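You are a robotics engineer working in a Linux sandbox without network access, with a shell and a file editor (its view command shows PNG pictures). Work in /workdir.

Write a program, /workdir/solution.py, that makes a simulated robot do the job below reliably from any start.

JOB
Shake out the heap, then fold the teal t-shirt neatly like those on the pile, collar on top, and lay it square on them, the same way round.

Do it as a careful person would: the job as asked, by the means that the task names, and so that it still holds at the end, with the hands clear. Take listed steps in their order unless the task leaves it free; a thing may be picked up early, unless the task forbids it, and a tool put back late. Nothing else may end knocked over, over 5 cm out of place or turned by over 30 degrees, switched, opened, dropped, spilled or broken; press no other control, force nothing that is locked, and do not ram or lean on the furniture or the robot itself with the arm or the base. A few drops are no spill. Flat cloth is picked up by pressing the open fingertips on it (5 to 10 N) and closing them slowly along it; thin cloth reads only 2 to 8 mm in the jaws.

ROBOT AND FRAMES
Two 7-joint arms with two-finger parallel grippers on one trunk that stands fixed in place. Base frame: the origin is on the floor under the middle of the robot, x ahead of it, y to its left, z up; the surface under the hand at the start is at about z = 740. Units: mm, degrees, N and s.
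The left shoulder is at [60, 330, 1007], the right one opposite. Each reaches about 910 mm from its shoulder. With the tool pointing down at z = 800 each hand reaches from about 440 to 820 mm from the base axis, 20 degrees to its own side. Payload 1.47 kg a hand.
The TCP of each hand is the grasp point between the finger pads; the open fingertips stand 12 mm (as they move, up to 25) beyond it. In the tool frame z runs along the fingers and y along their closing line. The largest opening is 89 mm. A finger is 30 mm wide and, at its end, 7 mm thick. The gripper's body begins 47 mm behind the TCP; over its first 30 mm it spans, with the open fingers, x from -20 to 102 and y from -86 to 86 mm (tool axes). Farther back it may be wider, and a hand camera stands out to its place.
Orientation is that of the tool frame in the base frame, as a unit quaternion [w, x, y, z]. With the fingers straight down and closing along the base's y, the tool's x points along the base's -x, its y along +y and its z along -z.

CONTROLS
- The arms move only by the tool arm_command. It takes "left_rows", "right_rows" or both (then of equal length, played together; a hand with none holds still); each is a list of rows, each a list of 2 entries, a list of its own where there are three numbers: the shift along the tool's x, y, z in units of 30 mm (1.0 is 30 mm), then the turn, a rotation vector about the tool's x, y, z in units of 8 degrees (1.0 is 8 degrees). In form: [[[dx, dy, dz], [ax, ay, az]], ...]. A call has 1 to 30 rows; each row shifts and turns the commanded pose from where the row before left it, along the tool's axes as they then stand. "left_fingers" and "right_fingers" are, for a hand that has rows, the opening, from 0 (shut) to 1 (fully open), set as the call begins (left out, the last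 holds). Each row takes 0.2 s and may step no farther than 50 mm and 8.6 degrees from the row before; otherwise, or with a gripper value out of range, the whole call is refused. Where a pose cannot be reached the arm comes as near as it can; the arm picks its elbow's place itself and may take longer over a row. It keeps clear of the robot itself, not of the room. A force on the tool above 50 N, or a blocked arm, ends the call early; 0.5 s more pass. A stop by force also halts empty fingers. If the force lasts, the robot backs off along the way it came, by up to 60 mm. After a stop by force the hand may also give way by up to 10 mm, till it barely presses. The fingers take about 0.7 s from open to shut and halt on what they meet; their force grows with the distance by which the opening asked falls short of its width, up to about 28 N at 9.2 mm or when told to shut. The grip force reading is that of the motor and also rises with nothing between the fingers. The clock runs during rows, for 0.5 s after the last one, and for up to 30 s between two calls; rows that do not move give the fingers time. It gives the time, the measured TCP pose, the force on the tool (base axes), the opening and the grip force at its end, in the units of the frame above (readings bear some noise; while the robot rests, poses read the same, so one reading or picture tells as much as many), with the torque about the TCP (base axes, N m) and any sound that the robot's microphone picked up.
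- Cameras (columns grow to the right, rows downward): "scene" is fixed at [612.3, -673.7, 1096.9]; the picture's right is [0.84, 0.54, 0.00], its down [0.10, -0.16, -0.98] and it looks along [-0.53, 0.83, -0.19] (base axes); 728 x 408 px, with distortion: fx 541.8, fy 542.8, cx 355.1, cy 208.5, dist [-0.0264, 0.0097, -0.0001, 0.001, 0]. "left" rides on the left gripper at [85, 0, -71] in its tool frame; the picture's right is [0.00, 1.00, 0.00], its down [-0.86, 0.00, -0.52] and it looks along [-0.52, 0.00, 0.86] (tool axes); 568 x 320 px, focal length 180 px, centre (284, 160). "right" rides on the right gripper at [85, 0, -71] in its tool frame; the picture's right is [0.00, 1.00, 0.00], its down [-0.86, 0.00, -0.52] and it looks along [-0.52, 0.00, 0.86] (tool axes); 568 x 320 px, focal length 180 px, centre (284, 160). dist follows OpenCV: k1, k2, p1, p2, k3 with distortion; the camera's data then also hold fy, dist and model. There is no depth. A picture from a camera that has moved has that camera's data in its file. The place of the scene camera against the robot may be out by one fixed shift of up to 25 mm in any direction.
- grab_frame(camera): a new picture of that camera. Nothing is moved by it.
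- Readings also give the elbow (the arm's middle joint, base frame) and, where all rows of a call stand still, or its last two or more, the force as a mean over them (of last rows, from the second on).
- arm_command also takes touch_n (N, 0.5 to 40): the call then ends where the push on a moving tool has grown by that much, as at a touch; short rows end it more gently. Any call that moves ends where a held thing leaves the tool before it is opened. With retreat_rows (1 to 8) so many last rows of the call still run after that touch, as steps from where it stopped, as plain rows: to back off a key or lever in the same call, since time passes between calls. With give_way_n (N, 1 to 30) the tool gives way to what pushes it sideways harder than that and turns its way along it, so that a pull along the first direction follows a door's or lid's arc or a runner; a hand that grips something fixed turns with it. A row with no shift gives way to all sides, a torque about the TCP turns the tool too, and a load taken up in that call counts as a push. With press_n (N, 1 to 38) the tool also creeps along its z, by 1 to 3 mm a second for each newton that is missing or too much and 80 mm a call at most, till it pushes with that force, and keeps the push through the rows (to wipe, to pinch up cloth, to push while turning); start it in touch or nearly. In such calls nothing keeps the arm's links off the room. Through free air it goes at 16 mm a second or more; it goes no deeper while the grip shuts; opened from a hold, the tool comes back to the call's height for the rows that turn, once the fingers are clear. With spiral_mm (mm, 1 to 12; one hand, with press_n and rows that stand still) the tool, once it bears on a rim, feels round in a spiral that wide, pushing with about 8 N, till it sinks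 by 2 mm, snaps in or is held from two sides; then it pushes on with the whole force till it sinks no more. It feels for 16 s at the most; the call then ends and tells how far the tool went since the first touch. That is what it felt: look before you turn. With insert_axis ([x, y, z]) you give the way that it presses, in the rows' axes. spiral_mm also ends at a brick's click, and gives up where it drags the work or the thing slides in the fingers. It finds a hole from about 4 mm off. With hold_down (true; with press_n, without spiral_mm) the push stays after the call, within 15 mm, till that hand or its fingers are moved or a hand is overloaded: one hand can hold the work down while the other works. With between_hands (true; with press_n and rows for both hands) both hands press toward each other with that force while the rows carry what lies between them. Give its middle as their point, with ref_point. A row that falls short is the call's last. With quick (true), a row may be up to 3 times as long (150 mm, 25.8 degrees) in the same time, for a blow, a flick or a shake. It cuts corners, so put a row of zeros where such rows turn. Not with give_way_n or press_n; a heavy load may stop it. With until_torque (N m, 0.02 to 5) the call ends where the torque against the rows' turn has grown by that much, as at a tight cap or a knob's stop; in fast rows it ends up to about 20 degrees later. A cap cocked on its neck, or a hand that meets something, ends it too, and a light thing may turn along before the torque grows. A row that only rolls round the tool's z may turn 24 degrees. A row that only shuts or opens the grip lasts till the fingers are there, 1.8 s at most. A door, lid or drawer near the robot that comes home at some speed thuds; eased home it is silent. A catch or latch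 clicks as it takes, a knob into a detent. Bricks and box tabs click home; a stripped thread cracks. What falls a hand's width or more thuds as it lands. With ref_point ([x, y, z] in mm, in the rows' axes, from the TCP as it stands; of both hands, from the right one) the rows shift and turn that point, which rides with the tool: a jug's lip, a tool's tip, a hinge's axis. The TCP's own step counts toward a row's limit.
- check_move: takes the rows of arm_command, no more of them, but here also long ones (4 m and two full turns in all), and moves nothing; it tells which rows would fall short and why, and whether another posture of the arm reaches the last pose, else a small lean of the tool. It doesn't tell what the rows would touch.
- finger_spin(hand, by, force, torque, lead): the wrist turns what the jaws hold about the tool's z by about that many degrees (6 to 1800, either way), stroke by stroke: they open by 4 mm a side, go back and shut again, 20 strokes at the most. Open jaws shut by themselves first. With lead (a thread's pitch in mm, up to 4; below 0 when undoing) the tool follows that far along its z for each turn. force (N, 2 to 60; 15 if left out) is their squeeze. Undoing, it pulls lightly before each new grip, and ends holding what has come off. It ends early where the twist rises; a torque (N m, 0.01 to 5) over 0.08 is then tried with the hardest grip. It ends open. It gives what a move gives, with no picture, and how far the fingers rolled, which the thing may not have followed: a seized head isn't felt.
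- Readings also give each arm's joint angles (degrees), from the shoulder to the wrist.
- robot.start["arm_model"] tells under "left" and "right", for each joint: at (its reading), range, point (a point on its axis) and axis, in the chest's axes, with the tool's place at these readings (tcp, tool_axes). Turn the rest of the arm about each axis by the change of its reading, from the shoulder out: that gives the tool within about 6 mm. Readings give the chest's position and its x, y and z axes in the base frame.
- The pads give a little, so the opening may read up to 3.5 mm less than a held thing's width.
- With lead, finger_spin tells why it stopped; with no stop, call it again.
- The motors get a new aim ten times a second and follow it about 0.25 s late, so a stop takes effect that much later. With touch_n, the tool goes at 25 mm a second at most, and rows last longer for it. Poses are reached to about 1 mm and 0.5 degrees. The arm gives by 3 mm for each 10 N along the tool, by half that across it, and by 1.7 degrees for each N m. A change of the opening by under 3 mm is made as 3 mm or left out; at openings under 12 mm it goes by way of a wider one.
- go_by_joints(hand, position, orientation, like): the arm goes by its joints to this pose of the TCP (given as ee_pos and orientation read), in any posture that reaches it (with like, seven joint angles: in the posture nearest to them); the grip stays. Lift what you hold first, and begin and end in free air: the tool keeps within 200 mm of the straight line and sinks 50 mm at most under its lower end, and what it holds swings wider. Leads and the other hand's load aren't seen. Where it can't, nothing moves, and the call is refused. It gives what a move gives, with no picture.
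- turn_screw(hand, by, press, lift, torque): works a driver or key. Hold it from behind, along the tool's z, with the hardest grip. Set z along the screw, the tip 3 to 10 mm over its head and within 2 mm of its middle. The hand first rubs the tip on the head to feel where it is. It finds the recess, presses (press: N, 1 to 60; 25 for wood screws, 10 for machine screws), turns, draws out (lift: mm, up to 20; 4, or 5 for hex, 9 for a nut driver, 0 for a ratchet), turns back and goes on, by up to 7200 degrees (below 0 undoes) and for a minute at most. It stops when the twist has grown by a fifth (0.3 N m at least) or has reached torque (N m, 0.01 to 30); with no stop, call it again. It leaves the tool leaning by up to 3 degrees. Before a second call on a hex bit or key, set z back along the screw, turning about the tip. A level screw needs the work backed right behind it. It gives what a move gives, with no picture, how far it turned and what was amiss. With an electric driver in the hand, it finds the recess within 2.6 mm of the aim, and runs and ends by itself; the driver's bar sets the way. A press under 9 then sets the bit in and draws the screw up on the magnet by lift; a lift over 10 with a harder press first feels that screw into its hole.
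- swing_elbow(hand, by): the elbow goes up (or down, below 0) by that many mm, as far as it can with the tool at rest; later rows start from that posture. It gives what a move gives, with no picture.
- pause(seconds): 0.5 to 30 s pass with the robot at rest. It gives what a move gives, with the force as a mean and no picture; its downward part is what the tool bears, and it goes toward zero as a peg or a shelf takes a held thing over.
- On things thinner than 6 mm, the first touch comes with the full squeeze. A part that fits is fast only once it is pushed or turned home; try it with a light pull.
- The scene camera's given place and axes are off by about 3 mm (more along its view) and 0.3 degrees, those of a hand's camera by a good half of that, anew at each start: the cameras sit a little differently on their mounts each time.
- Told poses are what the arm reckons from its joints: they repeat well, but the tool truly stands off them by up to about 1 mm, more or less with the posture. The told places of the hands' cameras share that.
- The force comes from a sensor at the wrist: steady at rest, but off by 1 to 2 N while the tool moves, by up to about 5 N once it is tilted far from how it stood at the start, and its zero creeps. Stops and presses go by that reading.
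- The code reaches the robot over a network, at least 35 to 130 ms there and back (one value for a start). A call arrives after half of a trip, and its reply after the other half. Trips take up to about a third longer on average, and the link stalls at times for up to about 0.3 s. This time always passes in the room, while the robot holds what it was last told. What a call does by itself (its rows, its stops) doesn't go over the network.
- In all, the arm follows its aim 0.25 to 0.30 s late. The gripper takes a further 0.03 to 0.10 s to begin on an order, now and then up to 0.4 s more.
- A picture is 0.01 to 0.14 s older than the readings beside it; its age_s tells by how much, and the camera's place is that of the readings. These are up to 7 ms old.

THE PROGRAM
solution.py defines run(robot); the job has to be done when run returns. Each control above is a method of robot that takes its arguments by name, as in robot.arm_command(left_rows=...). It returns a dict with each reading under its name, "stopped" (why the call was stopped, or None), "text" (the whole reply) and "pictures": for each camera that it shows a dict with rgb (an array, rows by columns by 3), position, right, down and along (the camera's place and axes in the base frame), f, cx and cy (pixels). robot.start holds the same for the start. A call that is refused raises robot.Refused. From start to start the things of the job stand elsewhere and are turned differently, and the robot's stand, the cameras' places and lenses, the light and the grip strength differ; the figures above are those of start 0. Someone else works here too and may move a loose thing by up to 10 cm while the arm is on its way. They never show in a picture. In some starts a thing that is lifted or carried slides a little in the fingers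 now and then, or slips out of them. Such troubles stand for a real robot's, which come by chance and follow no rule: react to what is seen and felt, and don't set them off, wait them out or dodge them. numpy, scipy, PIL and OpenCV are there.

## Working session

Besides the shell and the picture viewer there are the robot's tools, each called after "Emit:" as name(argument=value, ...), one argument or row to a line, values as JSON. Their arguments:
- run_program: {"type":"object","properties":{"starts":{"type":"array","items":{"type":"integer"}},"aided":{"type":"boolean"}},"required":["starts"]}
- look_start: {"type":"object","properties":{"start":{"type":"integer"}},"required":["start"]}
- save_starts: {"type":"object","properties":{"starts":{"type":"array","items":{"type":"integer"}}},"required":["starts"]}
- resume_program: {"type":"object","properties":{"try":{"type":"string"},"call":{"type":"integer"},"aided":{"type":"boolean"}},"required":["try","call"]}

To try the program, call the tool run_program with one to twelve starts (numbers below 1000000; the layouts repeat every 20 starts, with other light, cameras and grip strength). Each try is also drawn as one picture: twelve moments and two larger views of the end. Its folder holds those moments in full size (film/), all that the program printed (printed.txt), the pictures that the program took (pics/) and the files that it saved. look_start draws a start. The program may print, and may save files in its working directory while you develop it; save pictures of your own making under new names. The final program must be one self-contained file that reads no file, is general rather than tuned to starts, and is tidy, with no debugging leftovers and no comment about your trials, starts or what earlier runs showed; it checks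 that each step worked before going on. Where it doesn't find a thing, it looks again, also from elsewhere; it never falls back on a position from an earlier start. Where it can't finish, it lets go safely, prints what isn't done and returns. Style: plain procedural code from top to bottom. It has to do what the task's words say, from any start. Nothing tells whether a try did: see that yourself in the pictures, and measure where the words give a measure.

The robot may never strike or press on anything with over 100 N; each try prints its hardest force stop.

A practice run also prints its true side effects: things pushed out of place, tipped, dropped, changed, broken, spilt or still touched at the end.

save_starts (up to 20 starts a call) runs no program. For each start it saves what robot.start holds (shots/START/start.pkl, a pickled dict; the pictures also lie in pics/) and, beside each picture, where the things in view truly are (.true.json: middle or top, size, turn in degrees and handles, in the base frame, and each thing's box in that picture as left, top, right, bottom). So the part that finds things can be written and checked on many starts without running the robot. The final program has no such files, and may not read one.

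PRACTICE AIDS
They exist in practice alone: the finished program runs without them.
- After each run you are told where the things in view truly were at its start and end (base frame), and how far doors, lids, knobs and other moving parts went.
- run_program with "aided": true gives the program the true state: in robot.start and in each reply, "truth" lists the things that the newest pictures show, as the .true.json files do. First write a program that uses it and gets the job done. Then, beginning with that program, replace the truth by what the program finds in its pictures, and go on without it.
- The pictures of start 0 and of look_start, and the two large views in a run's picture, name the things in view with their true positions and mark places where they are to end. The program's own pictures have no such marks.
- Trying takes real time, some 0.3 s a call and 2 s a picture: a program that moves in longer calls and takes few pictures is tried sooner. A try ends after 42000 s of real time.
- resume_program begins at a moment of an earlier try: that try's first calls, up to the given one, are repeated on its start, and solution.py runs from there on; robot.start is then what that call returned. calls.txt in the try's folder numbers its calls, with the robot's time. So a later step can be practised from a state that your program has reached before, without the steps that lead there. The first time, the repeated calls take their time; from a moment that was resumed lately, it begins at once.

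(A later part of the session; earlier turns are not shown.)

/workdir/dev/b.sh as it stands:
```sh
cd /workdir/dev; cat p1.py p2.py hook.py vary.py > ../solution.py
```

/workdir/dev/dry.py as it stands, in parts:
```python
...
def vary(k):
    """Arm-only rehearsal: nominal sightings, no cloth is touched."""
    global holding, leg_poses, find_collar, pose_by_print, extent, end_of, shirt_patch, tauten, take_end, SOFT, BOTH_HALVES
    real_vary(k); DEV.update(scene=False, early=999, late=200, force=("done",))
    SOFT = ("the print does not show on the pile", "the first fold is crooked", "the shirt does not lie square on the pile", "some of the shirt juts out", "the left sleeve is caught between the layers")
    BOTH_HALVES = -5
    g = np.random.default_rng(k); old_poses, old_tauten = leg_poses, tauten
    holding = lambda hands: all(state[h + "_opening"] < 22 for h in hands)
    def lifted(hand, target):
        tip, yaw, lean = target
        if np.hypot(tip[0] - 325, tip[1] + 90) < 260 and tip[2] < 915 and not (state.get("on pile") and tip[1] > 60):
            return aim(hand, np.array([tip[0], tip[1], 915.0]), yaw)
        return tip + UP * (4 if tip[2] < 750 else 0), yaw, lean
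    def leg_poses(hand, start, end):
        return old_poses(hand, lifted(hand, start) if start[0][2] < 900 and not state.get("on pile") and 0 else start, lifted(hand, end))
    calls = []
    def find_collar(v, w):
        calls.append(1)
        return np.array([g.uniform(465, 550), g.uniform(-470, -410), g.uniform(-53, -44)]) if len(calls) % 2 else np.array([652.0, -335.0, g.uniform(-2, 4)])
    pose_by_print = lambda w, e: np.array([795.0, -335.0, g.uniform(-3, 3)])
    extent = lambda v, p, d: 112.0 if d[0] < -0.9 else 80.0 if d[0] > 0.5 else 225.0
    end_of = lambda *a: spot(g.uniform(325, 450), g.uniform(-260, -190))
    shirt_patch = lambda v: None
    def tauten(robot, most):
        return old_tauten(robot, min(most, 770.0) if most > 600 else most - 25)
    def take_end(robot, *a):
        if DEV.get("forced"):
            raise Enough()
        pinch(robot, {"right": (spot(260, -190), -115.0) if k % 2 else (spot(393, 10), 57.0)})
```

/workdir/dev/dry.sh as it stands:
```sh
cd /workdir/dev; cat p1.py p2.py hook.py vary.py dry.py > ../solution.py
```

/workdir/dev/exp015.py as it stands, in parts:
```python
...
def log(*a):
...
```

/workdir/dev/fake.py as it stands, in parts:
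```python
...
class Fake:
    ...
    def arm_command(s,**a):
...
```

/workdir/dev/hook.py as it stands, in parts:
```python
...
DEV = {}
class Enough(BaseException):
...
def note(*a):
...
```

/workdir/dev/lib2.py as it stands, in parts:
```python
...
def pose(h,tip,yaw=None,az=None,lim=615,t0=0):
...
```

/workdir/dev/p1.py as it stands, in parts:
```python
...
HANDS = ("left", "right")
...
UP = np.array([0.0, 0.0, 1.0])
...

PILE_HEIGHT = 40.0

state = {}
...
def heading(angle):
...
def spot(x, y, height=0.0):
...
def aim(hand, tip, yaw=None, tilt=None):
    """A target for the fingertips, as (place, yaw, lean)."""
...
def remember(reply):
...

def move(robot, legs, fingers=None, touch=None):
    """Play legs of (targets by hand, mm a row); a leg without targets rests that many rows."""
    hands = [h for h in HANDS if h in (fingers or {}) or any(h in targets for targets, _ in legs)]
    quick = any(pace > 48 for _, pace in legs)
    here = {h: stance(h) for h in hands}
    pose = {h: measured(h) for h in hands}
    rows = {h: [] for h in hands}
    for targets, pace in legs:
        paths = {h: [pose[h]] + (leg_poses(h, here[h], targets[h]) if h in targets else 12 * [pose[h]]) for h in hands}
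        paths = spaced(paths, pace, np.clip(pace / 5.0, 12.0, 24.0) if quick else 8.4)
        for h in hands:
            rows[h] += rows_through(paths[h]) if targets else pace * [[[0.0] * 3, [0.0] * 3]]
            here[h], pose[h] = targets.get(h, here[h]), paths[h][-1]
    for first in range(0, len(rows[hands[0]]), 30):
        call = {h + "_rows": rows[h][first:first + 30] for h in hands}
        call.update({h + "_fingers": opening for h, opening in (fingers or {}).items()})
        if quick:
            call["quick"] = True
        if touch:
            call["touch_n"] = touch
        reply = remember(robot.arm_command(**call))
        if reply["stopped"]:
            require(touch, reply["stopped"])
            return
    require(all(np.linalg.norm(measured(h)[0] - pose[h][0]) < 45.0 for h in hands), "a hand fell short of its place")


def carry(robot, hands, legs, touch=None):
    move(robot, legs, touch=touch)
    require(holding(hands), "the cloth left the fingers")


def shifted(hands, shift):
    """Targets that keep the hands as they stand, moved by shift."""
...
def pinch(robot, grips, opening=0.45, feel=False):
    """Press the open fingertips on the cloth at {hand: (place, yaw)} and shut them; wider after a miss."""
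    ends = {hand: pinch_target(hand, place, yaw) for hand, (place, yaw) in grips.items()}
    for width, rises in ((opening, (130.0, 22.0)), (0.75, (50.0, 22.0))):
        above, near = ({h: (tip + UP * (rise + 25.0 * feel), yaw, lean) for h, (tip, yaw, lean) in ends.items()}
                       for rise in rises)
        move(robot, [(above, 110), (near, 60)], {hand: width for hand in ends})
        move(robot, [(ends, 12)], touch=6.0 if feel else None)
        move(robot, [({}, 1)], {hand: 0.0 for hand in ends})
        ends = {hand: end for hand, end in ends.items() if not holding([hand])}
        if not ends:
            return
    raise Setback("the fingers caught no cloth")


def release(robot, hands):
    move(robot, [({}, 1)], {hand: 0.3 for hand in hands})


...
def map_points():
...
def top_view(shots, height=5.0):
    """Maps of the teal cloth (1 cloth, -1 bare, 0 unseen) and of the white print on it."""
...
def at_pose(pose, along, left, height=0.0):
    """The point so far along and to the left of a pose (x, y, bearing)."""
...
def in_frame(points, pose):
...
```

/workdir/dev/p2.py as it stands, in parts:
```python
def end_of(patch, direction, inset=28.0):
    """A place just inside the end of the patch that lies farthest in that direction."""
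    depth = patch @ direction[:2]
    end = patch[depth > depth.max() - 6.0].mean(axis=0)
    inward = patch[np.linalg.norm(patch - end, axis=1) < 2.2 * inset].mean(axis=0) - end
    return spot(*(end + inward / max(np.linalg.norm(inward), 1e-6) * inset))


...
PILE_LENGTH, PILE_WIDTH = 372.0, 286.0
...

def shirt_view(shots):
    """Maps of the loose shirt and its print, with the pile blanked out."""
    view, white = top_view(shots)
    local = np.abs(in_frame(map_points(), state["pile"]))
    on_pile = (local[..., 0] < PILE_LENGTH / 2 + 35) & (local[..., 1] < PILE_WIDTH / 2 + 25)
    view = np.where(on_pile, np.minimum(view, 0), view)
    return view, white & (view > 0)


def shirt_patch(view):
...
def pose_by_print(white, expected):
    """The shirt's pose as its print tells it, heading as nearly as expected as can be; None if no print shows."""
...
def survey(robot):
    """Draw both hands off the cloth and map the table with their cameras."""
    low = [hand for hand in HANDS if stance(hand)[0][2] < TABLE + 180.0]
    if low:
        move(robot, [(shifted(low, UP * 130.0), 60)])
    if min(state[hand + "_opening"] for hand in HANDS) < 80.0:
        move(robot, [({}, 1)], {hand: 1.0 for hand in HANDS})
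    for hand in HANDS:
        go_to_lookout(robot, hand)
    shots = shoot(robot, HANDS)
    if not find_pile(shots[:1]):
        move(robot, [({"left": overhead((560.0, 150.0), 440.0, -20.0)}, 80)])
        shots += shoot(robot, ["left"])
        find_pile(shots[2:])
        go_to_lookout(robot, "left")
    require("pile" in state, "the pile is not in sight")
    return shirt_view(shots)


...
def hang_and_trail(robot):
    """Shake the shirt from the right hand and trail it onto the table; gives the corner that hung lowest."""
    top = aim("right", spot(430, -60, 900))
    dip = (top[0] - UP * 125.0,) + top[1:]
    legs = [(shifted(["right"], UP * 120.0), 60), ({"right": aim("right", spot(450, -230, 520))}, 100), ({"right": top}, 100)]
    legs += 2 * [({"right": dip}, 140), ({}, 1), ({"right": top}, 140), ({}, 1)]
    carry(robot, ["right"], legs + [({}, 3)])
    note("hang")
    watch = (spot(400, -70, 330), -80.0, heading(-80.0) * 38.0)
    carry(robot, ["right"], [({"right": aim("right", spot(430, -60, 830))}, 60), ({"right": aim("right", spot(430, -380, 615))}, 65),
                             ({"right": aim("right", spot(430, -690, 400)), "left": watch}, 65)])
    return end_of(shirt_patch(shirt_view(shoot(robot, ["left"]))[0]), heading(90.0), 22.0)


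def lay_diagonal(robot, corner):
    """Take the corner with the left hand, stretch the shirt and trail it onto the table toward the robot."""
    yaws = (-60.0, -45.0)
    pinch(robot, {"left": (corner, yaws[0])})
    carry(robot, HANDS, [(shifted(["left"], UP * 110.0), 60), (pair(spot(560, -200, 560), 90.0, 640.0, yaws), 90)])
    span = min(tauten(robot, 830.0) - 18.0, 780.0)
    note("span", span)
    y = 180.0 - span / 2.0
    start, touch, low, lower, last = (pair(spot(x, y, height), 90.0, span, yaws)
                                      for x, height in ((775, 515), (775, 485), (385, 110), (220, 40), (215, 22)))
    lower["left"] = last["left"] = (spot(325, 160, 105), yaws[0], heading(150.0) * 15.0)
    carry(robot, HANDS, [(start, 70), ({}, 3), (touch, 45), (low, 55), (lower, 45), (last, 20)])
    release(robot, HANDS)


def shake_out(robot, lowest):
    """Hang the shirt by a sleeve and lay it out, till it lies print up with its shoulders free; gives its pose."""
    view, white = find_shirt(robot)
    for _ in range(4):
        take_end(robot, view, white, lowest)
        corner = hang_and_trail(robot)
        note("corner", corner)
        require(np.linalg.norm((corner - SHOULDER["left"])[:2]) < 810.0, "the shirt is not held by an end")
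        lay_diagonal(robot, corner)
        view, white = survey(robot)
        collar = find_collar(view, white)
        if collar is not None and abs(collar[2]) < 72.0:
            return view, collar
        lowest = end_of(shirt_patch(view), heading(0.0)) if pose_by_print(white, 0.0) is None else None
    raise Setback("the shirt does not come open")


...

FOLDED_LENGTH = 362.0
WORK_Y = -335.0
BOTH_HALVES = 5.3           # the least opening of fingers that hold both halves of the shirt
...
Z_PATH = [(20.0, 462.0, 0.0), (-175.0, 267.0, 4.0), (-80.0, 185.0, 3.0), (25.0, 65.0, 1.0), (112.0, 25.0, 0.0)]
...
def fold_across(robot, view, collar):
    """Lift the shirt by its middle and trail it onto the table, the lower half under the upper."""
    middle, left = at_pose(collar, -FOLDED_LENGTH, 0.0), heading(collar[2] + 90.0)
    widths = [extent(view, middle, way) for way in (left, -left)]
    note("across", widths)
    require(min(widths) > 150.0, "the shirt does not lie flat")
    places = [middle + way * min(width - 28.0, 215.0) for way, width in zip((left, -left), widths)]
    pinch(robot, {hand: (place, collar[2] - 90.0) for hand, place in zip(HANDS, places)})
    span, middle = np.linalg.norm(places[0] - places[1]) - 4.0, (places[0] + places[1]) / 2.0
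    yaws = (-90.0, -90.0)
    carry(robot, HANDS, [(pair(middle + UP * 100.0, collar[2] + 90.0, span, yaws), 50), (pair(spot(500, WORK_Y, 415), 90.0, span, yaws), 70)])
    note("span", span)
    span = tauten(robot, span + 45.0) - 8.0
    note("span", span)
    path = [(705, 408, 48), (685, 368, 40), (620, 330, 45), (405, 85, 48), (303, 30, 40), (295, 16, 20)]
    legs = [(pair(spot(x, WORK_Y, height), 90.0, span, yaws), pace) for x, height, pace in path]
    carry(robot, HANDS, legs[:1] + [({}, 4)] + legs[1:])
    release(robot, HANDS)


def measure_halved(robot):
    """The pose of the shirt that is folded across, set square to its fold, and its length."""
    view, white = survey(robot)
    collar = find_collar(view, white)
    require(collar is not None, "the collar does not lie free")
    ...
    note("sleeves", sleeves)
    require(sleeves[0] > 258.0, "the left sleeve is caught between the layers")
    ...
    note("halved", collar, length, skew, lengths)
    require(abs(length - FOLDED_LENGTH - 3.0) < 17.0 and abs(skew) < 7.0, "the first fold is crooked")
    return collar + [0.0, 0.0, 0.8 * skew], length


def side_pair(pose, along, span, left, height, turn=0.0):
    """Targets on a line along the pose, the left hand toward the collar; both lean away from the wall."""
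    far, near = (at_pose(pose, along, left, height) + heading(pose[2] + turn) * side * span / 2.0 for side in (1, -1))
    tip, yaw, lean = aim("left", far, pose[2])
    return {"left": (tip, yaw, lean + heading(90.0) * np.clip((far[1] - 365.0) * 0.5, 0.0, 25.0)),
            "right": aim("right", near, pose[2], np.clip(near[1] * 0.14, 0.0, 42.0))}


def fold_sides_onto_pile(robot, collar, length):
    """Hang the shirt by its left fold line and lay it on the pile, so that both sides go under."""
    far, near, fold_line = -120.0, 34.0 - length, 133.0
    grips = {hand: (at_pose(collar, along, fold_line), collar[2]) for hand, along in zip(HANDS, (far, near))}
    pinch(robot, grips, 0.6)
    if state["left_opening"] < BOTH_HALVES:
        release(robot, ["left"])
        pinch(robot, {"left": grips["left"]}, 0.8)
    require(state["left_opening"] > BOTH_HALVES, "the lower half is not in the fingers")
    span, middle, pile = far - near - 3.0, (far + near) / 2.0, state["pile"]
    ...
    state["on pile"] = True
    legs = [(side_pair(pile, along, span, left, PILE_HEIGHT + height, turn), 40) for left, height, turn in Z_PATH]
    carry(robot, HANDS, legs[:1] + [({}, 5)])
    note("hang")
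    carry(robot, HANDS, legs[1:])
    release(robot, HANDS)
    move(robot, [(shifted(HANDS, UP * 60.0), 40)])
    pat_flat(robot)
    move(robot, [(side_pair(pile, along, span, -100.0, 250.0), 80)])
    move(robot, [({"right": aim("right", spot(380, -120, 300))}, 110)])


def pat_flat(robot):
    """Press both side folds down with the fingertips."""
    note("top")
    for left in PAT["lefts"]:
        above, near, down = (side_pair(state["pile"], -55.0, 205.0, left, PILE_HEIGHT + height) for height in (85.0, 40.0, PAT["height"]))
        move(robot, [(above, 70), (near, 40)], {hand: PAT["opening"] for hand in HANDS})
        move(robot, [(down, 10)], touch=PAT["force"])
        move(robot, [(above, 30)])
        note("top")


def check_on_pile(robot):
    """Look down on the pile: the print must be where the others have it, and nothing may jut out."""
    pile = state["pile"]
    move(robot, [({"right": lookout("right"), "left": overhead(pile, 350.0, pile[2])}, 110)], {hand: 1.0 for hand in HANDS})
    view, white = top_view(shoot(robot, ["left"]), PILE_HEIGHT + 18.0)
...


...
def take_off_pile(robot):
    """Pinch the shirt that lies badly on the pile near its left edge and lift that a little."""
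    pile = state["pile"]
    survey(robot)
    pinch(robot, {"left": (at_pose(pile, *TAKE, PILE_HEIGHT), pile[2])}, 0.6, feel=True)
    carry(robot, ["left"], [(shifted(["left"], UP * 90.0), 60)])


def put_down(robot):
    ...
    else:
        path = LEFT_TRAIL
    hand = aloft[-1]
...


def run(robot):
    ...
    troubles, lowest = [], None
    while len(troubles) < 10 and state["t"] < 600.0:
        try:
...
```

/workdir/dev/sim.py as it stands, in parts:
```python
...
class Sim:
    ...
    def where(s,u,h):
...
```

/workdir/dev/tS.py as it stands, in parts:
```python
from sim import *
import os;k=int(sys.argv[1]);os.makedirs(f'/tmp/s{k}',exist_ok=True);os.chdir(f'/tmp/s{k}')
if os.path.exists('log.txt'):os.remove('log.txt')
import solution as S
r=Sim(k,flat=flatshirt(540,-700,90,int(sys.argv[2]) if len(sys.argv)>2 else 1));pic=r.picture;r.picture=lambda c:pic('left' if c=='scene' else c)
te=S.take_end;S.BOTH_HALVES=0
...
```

```bash
cd /workdir/dev; ls ../shots/0/pics; python - <<'E'
import json,glob
for k in range(20):
    o={}
    for f in glob.glob(f'../shots/{k}/pics/*.true.json'):
        t=json.load(open(f))
        for x in (t if isinstance(t,list) else [v for v in t.values() if isinstance(v,list)][0]):o[x['name']]=x
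    if k==0:print(list(o))
    for n,x in o.items():
        if 'fold' in n or 'pile' in n:print(k,[b for a,b in x.items() if a not in('name','box','size')],end='; ')
E
```

```text
000_left.json
000_left.png
000_left.true.json
000_right.json
000_right.png
000_right.true.json
000_scene.json
000_scene.png
000_scene.true.json
['teal lab t-shirt', 'folded teal t-shirt']
0 [[518.0, 251.0, 749.0], -75.0, 0, [736.0, 762.0]]; 1 [[503.0, 241.0, 749.0], -93.0, 0, [736.0, 762.0]]; 2 [[541.0, 214.0, 749.0], -85.0, 0, [736.0, 762.0]]; 3 [[501.0, 271.0, 749.0], -77.0, 0, [736.0, 762.0]]; 4 [[568.0, 227.0, 749.0], -90.0, 0, [736.0, 762.0]]; 5 [[550.0, 248.0, 749.0], -108.0, 0, [736.0, 762.0]]; 6 [[524.0, 213.0, 749.0], -102.0, 0, [736.0, 762.0]]; 7 [[535.0, 224.0, 769.0], -82.0, 0, [760.0, 779.0]]; 8 [[487.0, 276.0, 749.0], -79.0, 0, [736.0, 762.0]]; 9 [[444.0, 267.0, 749.0], -104.0, 0, [736.0, 762.0]]; 10 [[566.0, 230.0, 749.0], -83.0, 0, [736.0, 762.0]]; 11 [[561.0, 262.0, 749.0], -88.0, 0, [736.0, 762.0]]; 12 [[498.0, 288.0, 749.0], -90.0, 0, [736.0, 762.0]]; 13 [[448.0, 235.0, 749.0], -106.0, 0, [736.0, 762.0]]; 14 [[542.0, 243.0, 749.0], -95.0, 0, [736.0, 762.0]]; 15 [[538.0, 284.0, 749.0], -91.0, 0, [736.0, 762.0]]; 16 [[539.0, 279.0, 749.0], -92.0, 0, [736.0, 762.0]]; 17 [[508.0, 290.0, 749.0], -82.0, 0, [736.0, 762.0]]; 18 [[463.0, 287.0, 749.0], -85.0, 0, [736.0, 762.0]]; 19 [[471.0, 258.0, 749.0], -76.0, 0, [736.0, 762.0]]; 
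```

```bash
cd /workdir/dev; python shp.py 015 11,13; cp ../v/a.png ../v/b.png; python trl.py 015 11; python -c "
import cv2,numpy as np
a,b=cv2.imread('../v/b.png'),cv2.imread('../v/a.png');w=min(a.shape[1],b.shape[1])
cv2.imwrite('../v/a.png',np.vstack([a[:,:w],b[:,:w]]))"
```

```text
(no output)
```

View /workdir/v/a.png

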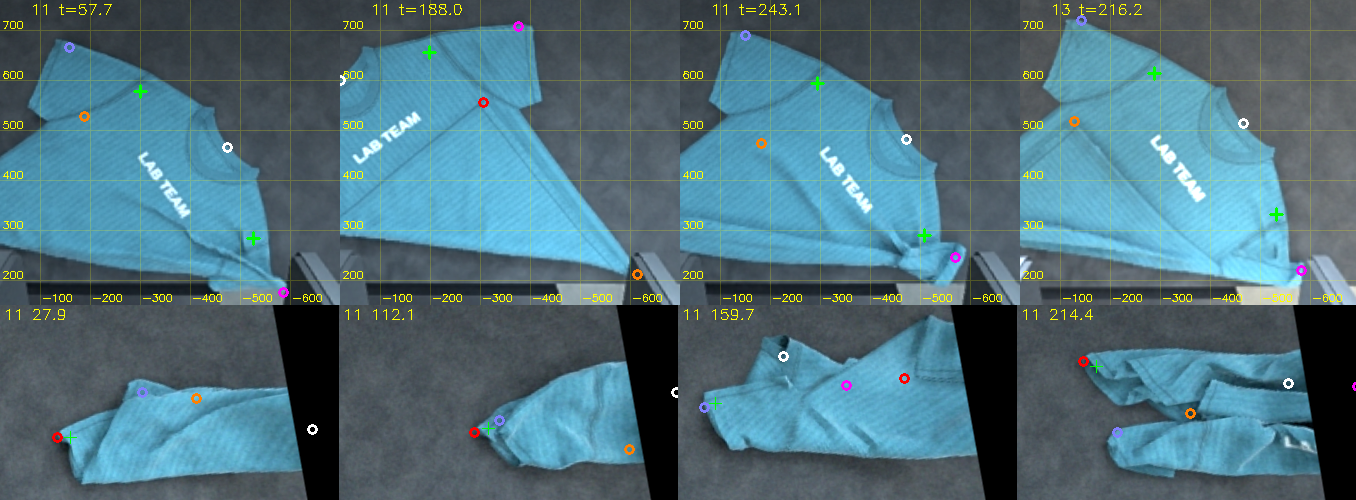

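```bash
cd /workdir/dev; python - <<'E'
import re,glob
for d in sorted(glob.glob('../runs/01[35]_start*')):
    L=open(d+'/log.txt').read().split('\n');o=[]
    for i,l in enumerate(L):
        if re.search(r'(lay_flat|lay_diagonal|fold_across|onto_pile|take_\w*end)/pinch n=1',l):
            o.append(l.split()[3].split('/')[0][-4:]+':'+'/'.join(re.search(r'op (\S+)',L[i+j])[1] for j in (1,2) if L[i+j].startswith('  ')))
        m=re.match(r'NOTE \S+ halved \[.*?\] (\S+) (\S+)',l)
        if m:o.append(f'L={float(m[1]):.0f} skew={m[2]}')
        m=re.match(r'NOTE \S+ span (\S+)',l)
        if m and float(m[1])>550:o.append('span '+m[1][:3])
        if re.match(r'NOTE \S+ (done|setback)',l) and 'laid' in ''.join(L[i-8:i]):break
    print(d[8:].replace('_start','-'),' '.join(o))
E
```

```text
013-0 _end:5.2 onal:7.6 span 719 flat:3.6/3.6 ross:4.4/3.6 L=371 skew=-0.57 pile:6.8/4.0
013-12 _end:6.3 onal:3.5 span 770 flat:3.8/3.8 ross:3.8/4.5 L=369 skew=-5.47 pile:6.6/6.3
013-13 _end:4.4 onal:7.5 span 720
013-14 _end:4.8 onal:3.2 span 741 flat:4.0/4.5 ross:3.5/3.5 L=370 skew=-2.94 pile:7.7/5.6
013-15 _end:3.2 onal:4.0 span 755 flat:5.1/3.5 ross:2.9/4.5 L=371 skew=-0.41 pile:8.0/5.6
013-16 _end:5.3 onal:4.3 span 759 flat:4.0/4.0 ross:2.8/4.3 L=375 skew=-1.88 pile:6.8/8.1
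013-17 _end:4.5 onal:3.3 span 743 flat:3.9/3.9 ross:3.9/4.5
013-18 _end:4.5 onal:4.0 span 767 flat:3.2/3.5 ross:4.0/3.5 L=367 skew=-1.72 pile:7.2/7.2
013-2 _end:3.2 onal:4.4 span 748 flat:3.2/4.4 ross:4.4/4.4 L=378 skew=-0.25 pile:7.2/8.4
013-3 _end:4.4 onal:4.4 span 726 flat:3.6/4.4 ross:4.4/4.1 L=383 skew=-13.11 pile:6.8/5.6
013-8 _end:6.0 onal:3.2 span 715 flat:3.6/3.2 ross:4.4/4.8 L=380 skew=-1.15 pile:7.6/6.4
013-9 _end:4.8 onal:4.0 span 759 flat:2.9/4.4 ross:4.0/4.8 L=373 skew=-0.08 pile:6.8/4.0
015-1 _end:5.9 onal:4.0 span 739 flat:4.0/5.3 ross:4.3/4.0 L=382 skew=2.37 _end:5.0 onal:5.9 span 720
015-10 _end:3.6 onal:3.2 span 777 flat:3.2/4.4
015-11 _end:4.3 onal:3.6 span 769 flat:4.0/4.3 _end:5.0 onal:4.7 span 642 _end:3.2 onal:4.0 span 780 _end:3.2 onal:4.0 span 774 flat:3.2/4.0
015-13 _end:4.4 onal:7.5 span 723 _end:4.4 onal:3.6 span 765 _end:4.0 onal:4.0 span 777 _end:3.6 onal:6.8 span 754 flat:4.0/4.4 ross:4.0/4.4
015-17 _end:6.0 onal:4.8 span 734 flat:3.3/3.9 ross:4.5/3.9 L=378 skew=0.08 pile:7.2/5.7
015-19 _end:5.5 onal:4.8 span 745 flat:3.7/4.8 ross:4.4/4.4 _end:6.3 onal:4.1 span 725
015-3 _end:4.4 onal:3.6 span 759 flat:3.2/4.4 ross:4.1/4.1 L=379 skew=-3.27 pile:7.1/8.0
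015-4 _end:5.5 onal:6.0 span 741 flat:4.3/4.3 _end:6.5 onal:4.8 span 607 _end:4.0 onal:7.6 span 725 _end:4.0 _end:7.2
015-5 _end:5.0 onal:5.3 span 736 flat:3.3/5.0 ross:3.6/5.0 L=377 skew=-1.72 pile:7.6/7.3
015-6 _end:6.1 onal:4.0 span 762 flat:4.0/4.0 ross:2.9/3.6 L=380 skew=-1.8 pile:6.8/7.6
015-7 _end:4.3 onal:4.0 span 768 flat:3.6/4.7 ross:4.3/3.2 _end:4.7 onal:4.3 span 731
015-9 _end:4.8 onal:4.4 span 745 flat:3.5/3.5 ross:3.5/4.0 L=383 skew=-0.9 _end:6.4 onal:4.8 span 730
```

```bash
cd /workdir/dev; cp p1.py p1_015.py; cp p2.py p2_015.py; python - <<'E'
import re
s=open('p1.py').read()
def rep(s,a,b):
    assert s.count(a)==1,(s.count(a),a);return s.replace(a,b)
s=rep(s,'''    for first in range(0, len(rows[hands[0]]), 30):
        call = {h + "_rows": rows[h][first:first + 30] for h in hands}
''','''    count = len(rows[hands[0]])
    for part in np.array_split(np.arange(count), np.ceil(count / ROWS_PER_CALL)):
        call = {h + "_rows": [rows[h][i] for i in part] for h in hands}
''')
s=rep(s,'''PILE_HEIGHT = 40.0
''','''ROWS_PER_CALL = 10
PILE_HEIGHT = 40.0
''')
s=rep(s,'''    hands = [h for h in HANDS if h in (fingers or {}) or any(h in targets for targets, _ in legs)]
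''','''    hands = [h for h in HANDS if any(h in targets for targets, _ in legs)]
''')
s=rep(s,'''def move(robot, legs, fingers=None, touch=None):''','''def move(robot, legs, opening=None, touch=None):''')
s=rep(s,'''        call.update({h + "_fingers": opening for h, opening in (fingers or {}).items()})
''','''        if opening is not None:
            call.update({h + "_fingers": opening for h in hands})
''')
s=rep(s,'''def carry(robot, hands, legs, touch=None):''','''def set_fingers(robot, hands, opening):
    """Open or shut the fingers while the hands stay in place but for a slight rub."""
    rub = [[[side * RUB / 30.0, 0.0, 0.0], [0.0] * 3] for side in (1, -1, -1, 1)]
    call = {hand + "_rows": rub for hand in hands}
    call.update({hand + "_fingers": opening for hand in hands})
    remember(robot.arm_command(**call))


def carry(robot, hands, legs, touch=None):''')
s=rep(s,'''        move(robot, [(above, 110), (near, 60)], {hand: width for hand in ends})
        move(robot, [(ends, 12)], touch=6.0 if feel else None)
        move(robot, [({}, 1)], {hand: 0.0 for hand in ends})
''','''        move(robot, [(above, 110), (near, 60)], width)
        move(robot, [(ends, 12)], touch=6.0 if feel else None)
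        set_fingers(robot, ends, 0.0)
''')
s=rep(s,'''    move(robot, [({}, 1)], {hand: 0.3 for hand in hands})
''','''    if hands:
        set_fingers(robot, hands, 0.3)
''')
open('p1.py','w').write(s)

s=open('p2.py').read()
s=rep(s,'''    end = patch[depth > depth.max() - 6.0].mean(axis=0)
''','''    rim = patch[depth > depth.max() - 6.0]
    end = rim[np.linalg.norm(rim - rim.mean(axis=0), axis=1).argmin()]
''')
s=rep(s,'''def shirt_view(shots):
    """Maps of the loose shirt and its print, with the pile blanked out."""
    view, white = top_view(shots)
    local = np.abs(in_frame(map_points(), state["pile"]))
    on_pile = (local[..., 0] < PILE_LENGTH / 2 + 35) & (local[..., 1] < PILE_WIDTH / 2 + 25)
    view = np.where(on_pile, np.minimum(view, 0), view)
''','''def near_pile(points, margin):
    return (np.abs(in_frame(points, state["pile"])) < [PILE_LENGTH / 2 + margin + 10.0, PILE_WIDTH / 2 + margin]).all(axis=-1)


def shirt_view(shots):
    """Maps of the loose shirt and its print, with the pile blanked out."""
    view, white = top_view(shots)
    view = np.where(near_pile(map_points(), 25.0), np.minimum(view, 0), view)
''')
s=rep(s,'''        move(robot, [({}, 1)], {hand: 1.0 for hand in HANDS})
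''','''        set_fingers(robot, HANDS, 1.0)
''')
s=rep(s,'''    legs = [(shifted(["right"], UP * 120.0), 60), ({"right": aim("right", spot(450, -230, 520))}, 100), ({"right": top}, 100)]
    legs += 2 * [({"right": dip}, 140), ({}, 1), ({"right": top}, 140), ({}, 1)]
    carry(robot, ["right"], legs + [({}, 3)])
''','''    carry(robot, ["right"], [(shifted(["right"], UP * 120.0), 60), ({"right": aim("right", spot(450, -230, 520))}, 100),
                             ({"right": top}, 100)])
    carry(robot, ["right"], 2 * [({"right": dip}, 140), ({}, 1), ({"right": top}, 140), ({}, 2)])
''')
s=rep(s,'''    carry(robot, HANDS, [(start, 70), ({}, 3), (touch, 45), (low, 55), (lower, 45), (last, 20)])
''','''    carry(robot, HANDS, [(start, 70)])
    carry(robot, HANDS, [(touch, 45), (low, 55), (lower, 45), (last, 20)])
''')
s=rep(s,'''    for _ in range(4):
        take_end''','''    while state["t"] < TIME_LIMIT:
        take_end''')
s=rep(s,'''        if collar is not None and abs(collar[2]) < 72.0:
            return view, collar
        lowest = end_of(shirt_patch(view), heading(0.0)) if pose_by_print(white, 0.0) is None else None
''','''        if collar is not None and -72.0 < collar[2] < 20.0 and not near_pile(at_pose(collar, -80.0, 185.0)[:2], 60.0):
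            return view, collar
        lowest = end_of(shirt_patch(view), heading(0.0)) if pose_by_print(white, 0.0) is None else None
''')
s=rep(s,'FOLDED_LENGTH = 362.0','FOLDED_LENGTH = 373.0\nFOLD_ROLL = 16.0            # the cross fold comes to lie this far beyond the line that is pinched')
s=rep(s,'at_pose(collar, -FOLDED_LENGTH, 0.0)','at_pose(collar, FOLD_ROLL - FOLDED_LENGTH, 0.0)')
s=rep(s,'abs(length - FOLDED_LENGTH - 3.0) < 17.0','abs(length - FOLDED_LENGTH) < 16.0')
s=rep(s,'''    carry(robot, HANDS, legs[:1] + [({}, 4)] + legs[1:])
''','''    carry(robot, HANDS, legs[:1] + [({}, 1)])
    carry(robot, HANDS, legs[1:])
''')
s=rep(s,'''def side_pair(pose, along, span, left, height, turn=0.0):
    """Targets on a line along the pose, the left hand toward the collar; both lean away from the wall."""
    far, near = (at_pose(pose, along, left, height) + heading(pose[2] + turn) * side * span / 2.0 for side in (1, -1))
    tip, yaw, lean = aim("left", far, pose[2])
''','''def side_pair(pose, along, span, left, height, turn=0.0, prop=0.0):
    """Targets on a line along the pose, the left hand toward the collar; both lean away from the wall.
    With prop, the left hand tips so as to hold up the shoulder that juts beyond it."""
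    far, near = (at_pose(pose, along, left, height) + heading(pose[2] + turn) * side * span / 2.0 for side in (1, -1))
    tip, yaw, lean = aim("left", far, pose[2] + prop * PROP[1])
    lean = lean + heading(pose[2]) * prop * max(0.0, PROP[0] - lean @ heading(pose[2]))
''')
s=rep(s,'''    far, near, fold_line = -120.0, 34.0 - length, 133.0
    grips = {hand: (at_pose(collar, along, fold_line), collar[2]) for hand, along in zip(HANDS, (far, near))}
    pinch(robot, grips, 0.6)
    if state["left_opening"] < BOTH_HALVES:
        release(robot, ["left"])
        pinch(robot, {"left": grips["left"]}, 0.8)
''','''    far, near, fold_line = FAR_GRIP - 2.0 * (length - FOLDED_LENGTH), 34.0 - length, 133.0
    pinch(robot, {hand: (at_pose(collar, along, fold_line), collar[2]) for hand, along in zip(HANDS, (far, near))}, 0.6)
    if state["left_opening"] < BOTH_HALVES:
        far -= 30.0
        release(robot, ["left"])
        pinch(robot, {"left": (at_pose(collar, far, fold_line), collar[2])}, 0.75)
    note("far", far)
''')
s=rep(s,'''    legs = [(side_pair(pile, along, span, left, PILE_HEIGHT + height, turn), 40) for left, height, turn in Z_PATH]
    carry(robot, HANDS, legs[:1] + [({}, 5)])
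    note("hang")
    carry(robot, HANDS, legs[1:])
    release(robot, HANDS)
    move(robot, [(shifted(HANDS, UP * 60.0), 40)])
    pat_flat(robot)
    move(robot, [(side_pair(pile, along, span, -100.0, 250.0), 80)])
    move(robot, [({"right": aim("right", spot(380, -120, 300))}, 110)])
''','''    legs = [(side_pair(pile, along, span, left, PILE_HEIGHT + height, turn, 1.0), 40) for left, height, turn in Z_PATH]
    carry(robot, HANDS, legs[:1] + [({}, 5)])
    note("hang")
    carry(robot, HANDS, legs[1:])
    release(robot, HANDS)
    move(robot, [(shifted(HANDS, UP * 60.0), 40)])
''')
s=rep(s,s[s.index('def pat_flat'):s.index('def check_on_pile')],'''def pat_flat(robot):
    """Press both side folds down with the fingertips, and draw the hands off."""
    pile = state["pile"]
    for left in (118.0, -118.0):
        above, near, down = (side_pair(pile, -55.0, 205.0, left, PILE_HEIGHT + height) for height in (85.0, 40.0, 5.0))
        move(robot, [(above, 70), (near, 40)])
        move(robot, [(down, 10)], touch=10.0)
        move(robot, [(above, 30)])
    move(robot, [(side_pair(pile, -55.0, 205.0, -100.0, 250.0), 80)])
    move(robot, [({"right": aim("right", spot(380, -120, 300))}, 110)])


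''')
s=rep(s,'''110)], {hand: 1.0 for hand in HANDS})''','''110)], 1.0)''')
s=rep(s,'at_pose(pile, *TAKE, PILE_HEIGHT)','at_pose(pile, 142.0, 72.0, PILE_HEIGHT)')
s=rep(s,'near its left edge and lift that a little','by the left end of its collar and lift that a little')
s=rep(s,'path = LEFT_TRAIL','path = [(450, 100, 780), (400, -290, 740), (400, -280, 680), (420, -30, 430), (430, -10, 200), (430, -10, 40)]')
s=rep(s,'state["t"] < 600.0','state["t"] < TIME_LIMIT')
s=rep(s,'''            fold_sides_onto_pile(robot, collar, length)
''','''            fold_sides_onto_pile(robot, collar, length)
            pat_flat(robot)
''')
open('p2.py','w').write(s)
s=open('p1.py').read()
s=rep(s,'ROWS_PER_CALL = 10\n','ROWS_PER_CALL = 10\nTIME_LIMIT = 640.0          # no fresh attempt is begun after so many seconds\n')
open('p1.py','w').write(s)
s=open('hook.py').read()
s=rep(s,'''    vary(k)
''','''    import os
    log("cwd", os.getcwd(), "layout", k, robot.start["left_ee_pos"], robot.start["right_ee_pos"])
    vary(k)
''')
open('hook.py','w').write(s)
E
cat > vary.py <<'E'


def vary(k):
    global PROP, RUB, FAR_GRIP
    k = [5, 6, 9, 13, 14, 15, 16, 12, 1, 4, 0, 10, k].index(k) % 12
    DEV.update(early=300, late=330, force=("sleeves",) if k in (4, 8, 11) else ("done",))
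    PROP = [(22.0, 15.0), (25.0, 0.0), (0.0, 20.0), (0.0, 0.0)][k % 4]
    RUB = [0.1, 0.6, 1.5][k % 3]
    FAR_GRIP = -98.0
    log("vary", k, DEV["force"], PROP, RUB)
E
grep -n '"flat"\|forced' hook.py; sed -n 1,30p tS.py
```

```text
23:        log("NOTE", state.get("t"), *a); DEV["force"] = (); DEV["forced"] = a[0]
24:        raise Setback("forced at " + a[0])
26:        DEV["force"] = (); DEV["forced"] = "done"
27:    if a[0] == "flat" and DEV.get("forced") == "done":
from sim import *
import os;k=int(sys.argv[1]);os.makedirs(f'/tmp/s{k}',exist_ok=True);os.chdir(f'/tmp/s{k}')
if os.path.exists('log.txt'):os.remove('log.txt')
import solution as S
r=Sim(k,flat=flatshirt(540,-700,90,int(sys.argv[2]) if len(sys.argv)>2 else 1));pic=r.picture;r.picture=lambda c:pic('left' if c=='scene' else c)
te=S.take_end;S.BOTH_HALVES=0
def first(robot,v,*a):
    S.take_end=te;S.pinch(robot,{'right':(S.end_of(S.shirt_patch(v),S.heading(160),20),0.)},feel=True)
S.take_end=first
ov=S.vary
def vary(k):
    ov(k);S.DEV.update(early=290,late=290,cpu=2000)
S.vary=vary
S.run(r);print(r.score());r.sheet(f'/workdir/v/d{k}.png',cols=8)
```

```bash
cd /workdir/dev; python - <<'E'
s=open('hook.py').read()
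a='''    if a[0] == "flat" and DEV.get("forced") == "done":
        log("NOTE", state.get("t"), *a); raise Enough()
'''
assert a in s
s=s.replace(a,'''    if a[0] == "done" and DEV.get("forced"):
        log("NOTE", state.get("t"), *a); raise Enough()
''')
open('hook.py','w').write(s)
E
sh b.sh; (time timeout 560 python tS.py 5 -1) 2>&1 | tail -12; grep "NOTE\|Error" /tmp/s5/log.txt | grep -v " pile \[" | cut -c1-130 | head -30
```

```text
Starting over: the shirt is not in sight
   !! call 110 right pinch layers [2, 0, 0, 0]
   !! call 113 right pinch layers [0, 0, 0, 0]
Starting over: the fingers caught no cloth
   !! call 122 right pinch layers [2, 0, 4, 0]
   pinch right layers [2, 0, 4, 0] uv [[120, 630], [150, 600], [180, 600]]
time cap
{'collar': -131, 'fold': 61, 'left': -355, 'right': -327, 'neck': -331, 'up': False, 'top': 883, 'low': 345}

real	2m4.620s
user	2m4.347s
sys	0m0.447s
NOTE 28.8 corner [ 330.3 -261.8  740. ]
NOTE 39.7 span 732.61
NOTE 58.7 collar [ 545.4 -418.6  -40. ] [ 531.4 -386.6  -34. ] 0.79
NOTE 88.3 flat [ 823.7 -349.9   -6.7]
NOTE 88.3 across [225.0, 222.0]
NOTE 96.5 span 387.0
NOTE 97.7 span 412.5
NOTE 117.1 collar [ 632.  -352.5   -1.7] [ 628.  -350.5   -2.5] 0.97
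NOTE 117.1 sleeves [291.0, 321.0]
NOTE 117.1 halved [ 628.  -350.5   -2.5] 373.67 2.21 [367.0, 370.0, 370.0, 373.0, 376.0, 376.0, 376.0, 376.0, 379.0]
NOTE 122.8 far -99.33
NOTE 156.1 laid [534.9 242.4 -15. ]
NOTE 156.1 print [18.8 12.8] -2.58
NOTE 156.1 edge 90.0 [174 180 177 177 183 180 180 183 183 183 180 177 177 177 171 162 156 153 138 138 132]
NOTE 156.1 setback some of the shirt juts out
NOTE 199.7 end [ 427.5 -155.5  740. ] [418.6 -15.5 740. ] [ 556.8 -137.8  -43.6] 6741
NOTE 219.8 setback the shirt is not in sight
NOTE 249.0 end [ 501.1 -179.9  740. ] [ 423.8 -382.   740. ] [ 572.6 -530.4  -28.3] 9556
NOTE 261.8 setback the fingers caught no cloth
NOTE 275.6 end [ 473.1 -593.2  740. ] [ 424.2 -383.   740. ] [ 574.3 -531.4  -28.7] 9549
```

```bash
cd /workdir/dev; sed -i 's/    global holding, leg_poses,/    global PROP, holding, leg_poses,/; s/    BOTH_HALVES = -5/    BOTH_HALVES = -5; PROP = (25.0, 18.0)/' dry.py; sh dry.sh; python -c "import ast;ast.parse(open('../solution.py').read())"
```

```text
(no output)
```

Emit:
run_program(
  starts=[9,13,18,19,11,17],
  aided=true,
)

```text
start 9: the program ran to its end; ended at 203 s after 105 calls; force stops 0; side effects: none; picture: runs/016_start9/film.png
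truly, at the start (base frame, mm): teal lab t-shirt middle [334.0, -112.0, 784.0], its own corners (two of the hem, then the upper outer ends) [[427.0, -104.0, 744.0], [323.0, -131.0, 742.0], [414.0, 13.0, 752.0], [402.0, -172.0, 741.0]], the middle of its top edge [224.0, -81.0, 745.0], 12% lying open; folded teal t-shirt middle [429.0, 264.0, 769.0], turned -101.0 degrees; folded teal t-shirt middle [444.0, 267.0, 749.0], turned -104.0 degrees
truly, at the end (base frame, mm): teal lab t-shirt middle [331.0, -114.0, 777.0], its own corners (two of the hem, then the upper outer ends) [[427.0, -104.0, 743.0], [323.0, -132.0, 742.0], [410.0, 17.0, 752.0], [403.0, -172.0, 741.0]], the middle of its top edge [223.0, -80.0, 744.0], 12% lying open
soft: the left sleeve is caught between the layers
soft: the shirt does not lie square on the pile
soft: some of the shirt juts out
soft: some of the shirt juts out
Starting over: forced at done
time cap

start 13: the program ran to its end; ended at 200 s after 105 calls; force stops 0; side effects: none; picture: runs/016_start13/film.png
truly, at the start (base frame, mm): teal lab t-shirt middle [317.0, -67.0, 784.0], its own corners (two of the hem, then the upper outer ends) [[223.0, -75.0, 744.0], [327.0, -49.0, 742.0], [237.0, -193.0, 752.0], [248.0, -8.0, 741.0]], the middle of its top edge [426.0, -99.0, 745.0], 12% lying open; folded teal t-shirt middle [433.0, 231.0, 769.0], turned -103.0 degrees; folded teal t-shirt middle [448.0, 235.0, 749.0], turned -106.0 degrees
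truly, at the end (base frame, mm): teal lab t-shirt middle [317.0, -68.0, 782.0], its own corners (two of the hem, then the upper outer ends) [[223.0, -75.0, 744.0], [327.0, -49.0, 742.0], [237.0, -196.0, 752.0], [248.0, -8.0, 741.0]], the middle of its top edge [426.0, -99.0, 745.0], 12% lying open
soft: the left sleeve is caught between the layers
soft: the shirt does not lie square on the pile
soft: some of the shirt juts out
soft: some of the shirt juts out
Starting over: forced at done
time cap

start 18: the program ran to its end; ended at 205 s after 105 calls; force stops 0; side effects: none; picture: runs/016_start18/film.png
truly, at the start (base frame, mm): teal lab t-shirt middle [334.0, -112.0, 784.0], its own corners (two of the hem, then the upper outer ends) [[427.0, -104.0, 744.0], [323.0, -131.0, 742.0], [414.0, 13.0, 752.0], [402.0, -172.0, 741.0]], the middle of its top edge [224.0, -81.0, 745.0], 12% lying open; folded teal t-shirt middle [449.0, 273.0, 769.0], turned -82.0 degrees; folded teal t-shirt middle [463.0, 287.0, 749.0], turned -85.0 degrees
truly, at the end (base frame, mm): teal lab t-shirt middle [331.0, -114.0, 777.0], its own corners (two of the hem, then the upper outer ends) [[427.0, -104.0, 743.0], [323.0, -132.0, 742.0], [411.0, 16.0, 752.0], [403.0, -172.0, 741.0]], the middle of its top edge [223.0, -80.0, 744.0], 12% lying open
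soft: the left sleeve is caught between the layers
soft: the shirt does not lie square on the pile
soft: some of the shirt juts out
soft: some of the shirt juts out
Starting over: forced at done
time cap

start 19: the program ran to its end; ended at 199 s after 105 calls; force stops 0; side effects: none; picture: runs/016_start19/film.png
truly, at the start (base frame, mm): teal lab t-shirt middle [334.0, -112.0, 784.0], its own corners (two of the hem, then the upper outer ends) [[427.0, -104.0, 744.0], [323.0, -131.0, 742.0], [414.0, 13.0, 752.0], [402.0, -172.0, 741.0]], the middle of its top edge [224.0, -81.0, 745.0], 12% lying open; folded teal t-shirt middle [460.0, 250.0, 769.0], turned -73.0 degrees; folded teal t-shirt middle [471.0, 258.0, 749.0], turned -76.0 degrees
truly, at the end (base frame, mm): teal lab t-shirt middle [331.0, -113.0, 777.0], its own corners (two of the hem, then the upper outer ends) [[427.0, -104.0, 743.0], [323.0, -132.0, 742.0], [411.0, 16.0, 752.0], [403.0, -172.0, 741.0]], the middle of its top edge [223.0, -80.0, 744.0], 12% lying open
soft: the left sleeve is caught between the layers
soft: the shirt does not lie square on the pile
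soft: some of the shirt juts out
soft: some of the shirt juts out
Starting over: forced at done
time cap

start 11: the program ran to its end; ended at 202 s after 106 calls; force stops 0; side effects: none; picture: runs/016_start11/film.png
truly, at the start (base frame, mm): teal lab t-shirt middle [334.0, -112.0, 784.0], its own corners (two of the hem, then the upper outer ends) [[427.0, -104.0, 744.0], [323.0, -131.0, 742.0], [414.0, 13.0, 752.0], [402.0, -172.0, 741.0]], the middle of its top edge [224.0, -81.0, 745.0], 12% lying open; folded teal t-shirt middle [546.0, 251.0, 769.0], turned -85.0 degrees; folded teal t-shirt middle [561.0, 262.0, 749.0], turned -88.0 degrees
truly, at the end (base frame, mm): teal lab t-shirt middle [330.0, -113.0, 777.0], its own corners (two of the hem, then the upper outer ends) [[427.0, -104.0, 743.0], [323.0, -132.0, 742.0], [410.0, 17.0, 752.0], [404.0, -172.0, 741.0]], the middle of its top edge [223.0, -80.0, 744.0], 12% lying open
soft: the left sleeve is caught between the layers
soft: the shirt does not lie square on the pile
soft: some of the shirt juts out
soft: some of the shirt juts out
Starting over: forced at done
time cap

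start 17: the program ran to its end; ended at 201 s after 106 calls; force stops 0; side effects: none; picture: runs/016_start17/film.png
truly, at the start (base frame, mm): teal lab t-shirt middle [334.0, -112.0, 784.0], its own corners (two of the hem, then the upper outer ends) [[427.0, -104.0, 744.0], [323.0, -131.0, 742.0], [414.0, 13.0, 752.0], [402.0, -172.0, 741.0]], the middle of its top edge [224.0, -81.0, 745.0], 12% lying open; folded teal t-shirt middle [494.0, 275.0, 769.0], turned -79.0 degrees; folded teal t-shirt middle [508.0, 290.0, 749.0], turned -82.0 degrees
truly, at the end (base frame, mm): teal lab t-shirt middle [331.0, -113.0, 777.0], its own corners (two of the hem, then the upper outer ends) [[427.0, -104.0, 743.0], [323.0, -131.0, 742.0], [411.0, 16.0, 752.0], [404.0, -172.0, 741.0]], the middle of its top edge [223.0, -80.0, 744.0], 12% lying open
soft: the left sleeve is caught between the layers
soft: the shirt does not lie square on the pile
soft: some of the shirt juts out
soft: some of the shirt juts out
Starting over: forced at done
time cap
```

```bash
cd /workdir/dev; python errs.py 016 | cut -c1-210 | head -50; head -1 ../runs/016_start9/log.txt
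```

```text
== 016_start11
#83 pic left NOTE 165.3 setback forced at done
   #106 pic right
== 016_start13
#83 pic left NOTE 165.7 setback forced at done
   #105 pic right
== 016_start17
#83 pic left NOTE 159.9 setback forced at done
   #106 pic right
== 016_start18
#83 pic left NOTE 168.8 setback forced at done
   #105 pic right
== 016_start19
#83 pic left NOTE 163.3 setback forced at done
   #105 pic right
== 016_start9
#83 pic left NOTE 168.1 setback forced at done
   #105 pic right
cwd /workdir/runs/016_start9 layout 9 [387.4, 58.1, 1076.4] [453.6, -452.4, 1035.0]
```

```bash
cd /workdir/dev; python - <<'E'
s=open('hook.py').read()
s=s.replace('''    vary(k)
''','''    if "_start" in os.getcwd():
        k = int(os.getcwd().split("_start")[1].split("_")[0]) % 20
    vary(k)
''')
open('hook.py','w').write(s)
E
sh b.sh; cp ../solution.py exp017.py; python -c "import ast;ast.parse(open('../solution.py').read())"; tail -12 ../solution.py
```

```text
    except Exception:
        log(traceback.format_exc()); print(traceback.format_exc()[-400:])


def vary(k):
    global PROP, RUB, FAR_GRIP
    k = [5, 6, 9, 13, 14, 15, 16, 12, 1, 4, 0, 10, k].index(k) % 12
    DEV.update(early=300, late=330, force=("sleeves",) if k in (4, 8, 11) else ("done",))
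    PROP = [(22.0, 15.0), (25.0, 0.0), (0.0, 20.0), (0.0, 0.0)][k % 4]
    RUB = [0.1, 0.6, 1.5][k % 3]
    FAR_GRIP = -98.0
    log("vary", k, DEV["force"], PROP, RUB)
```

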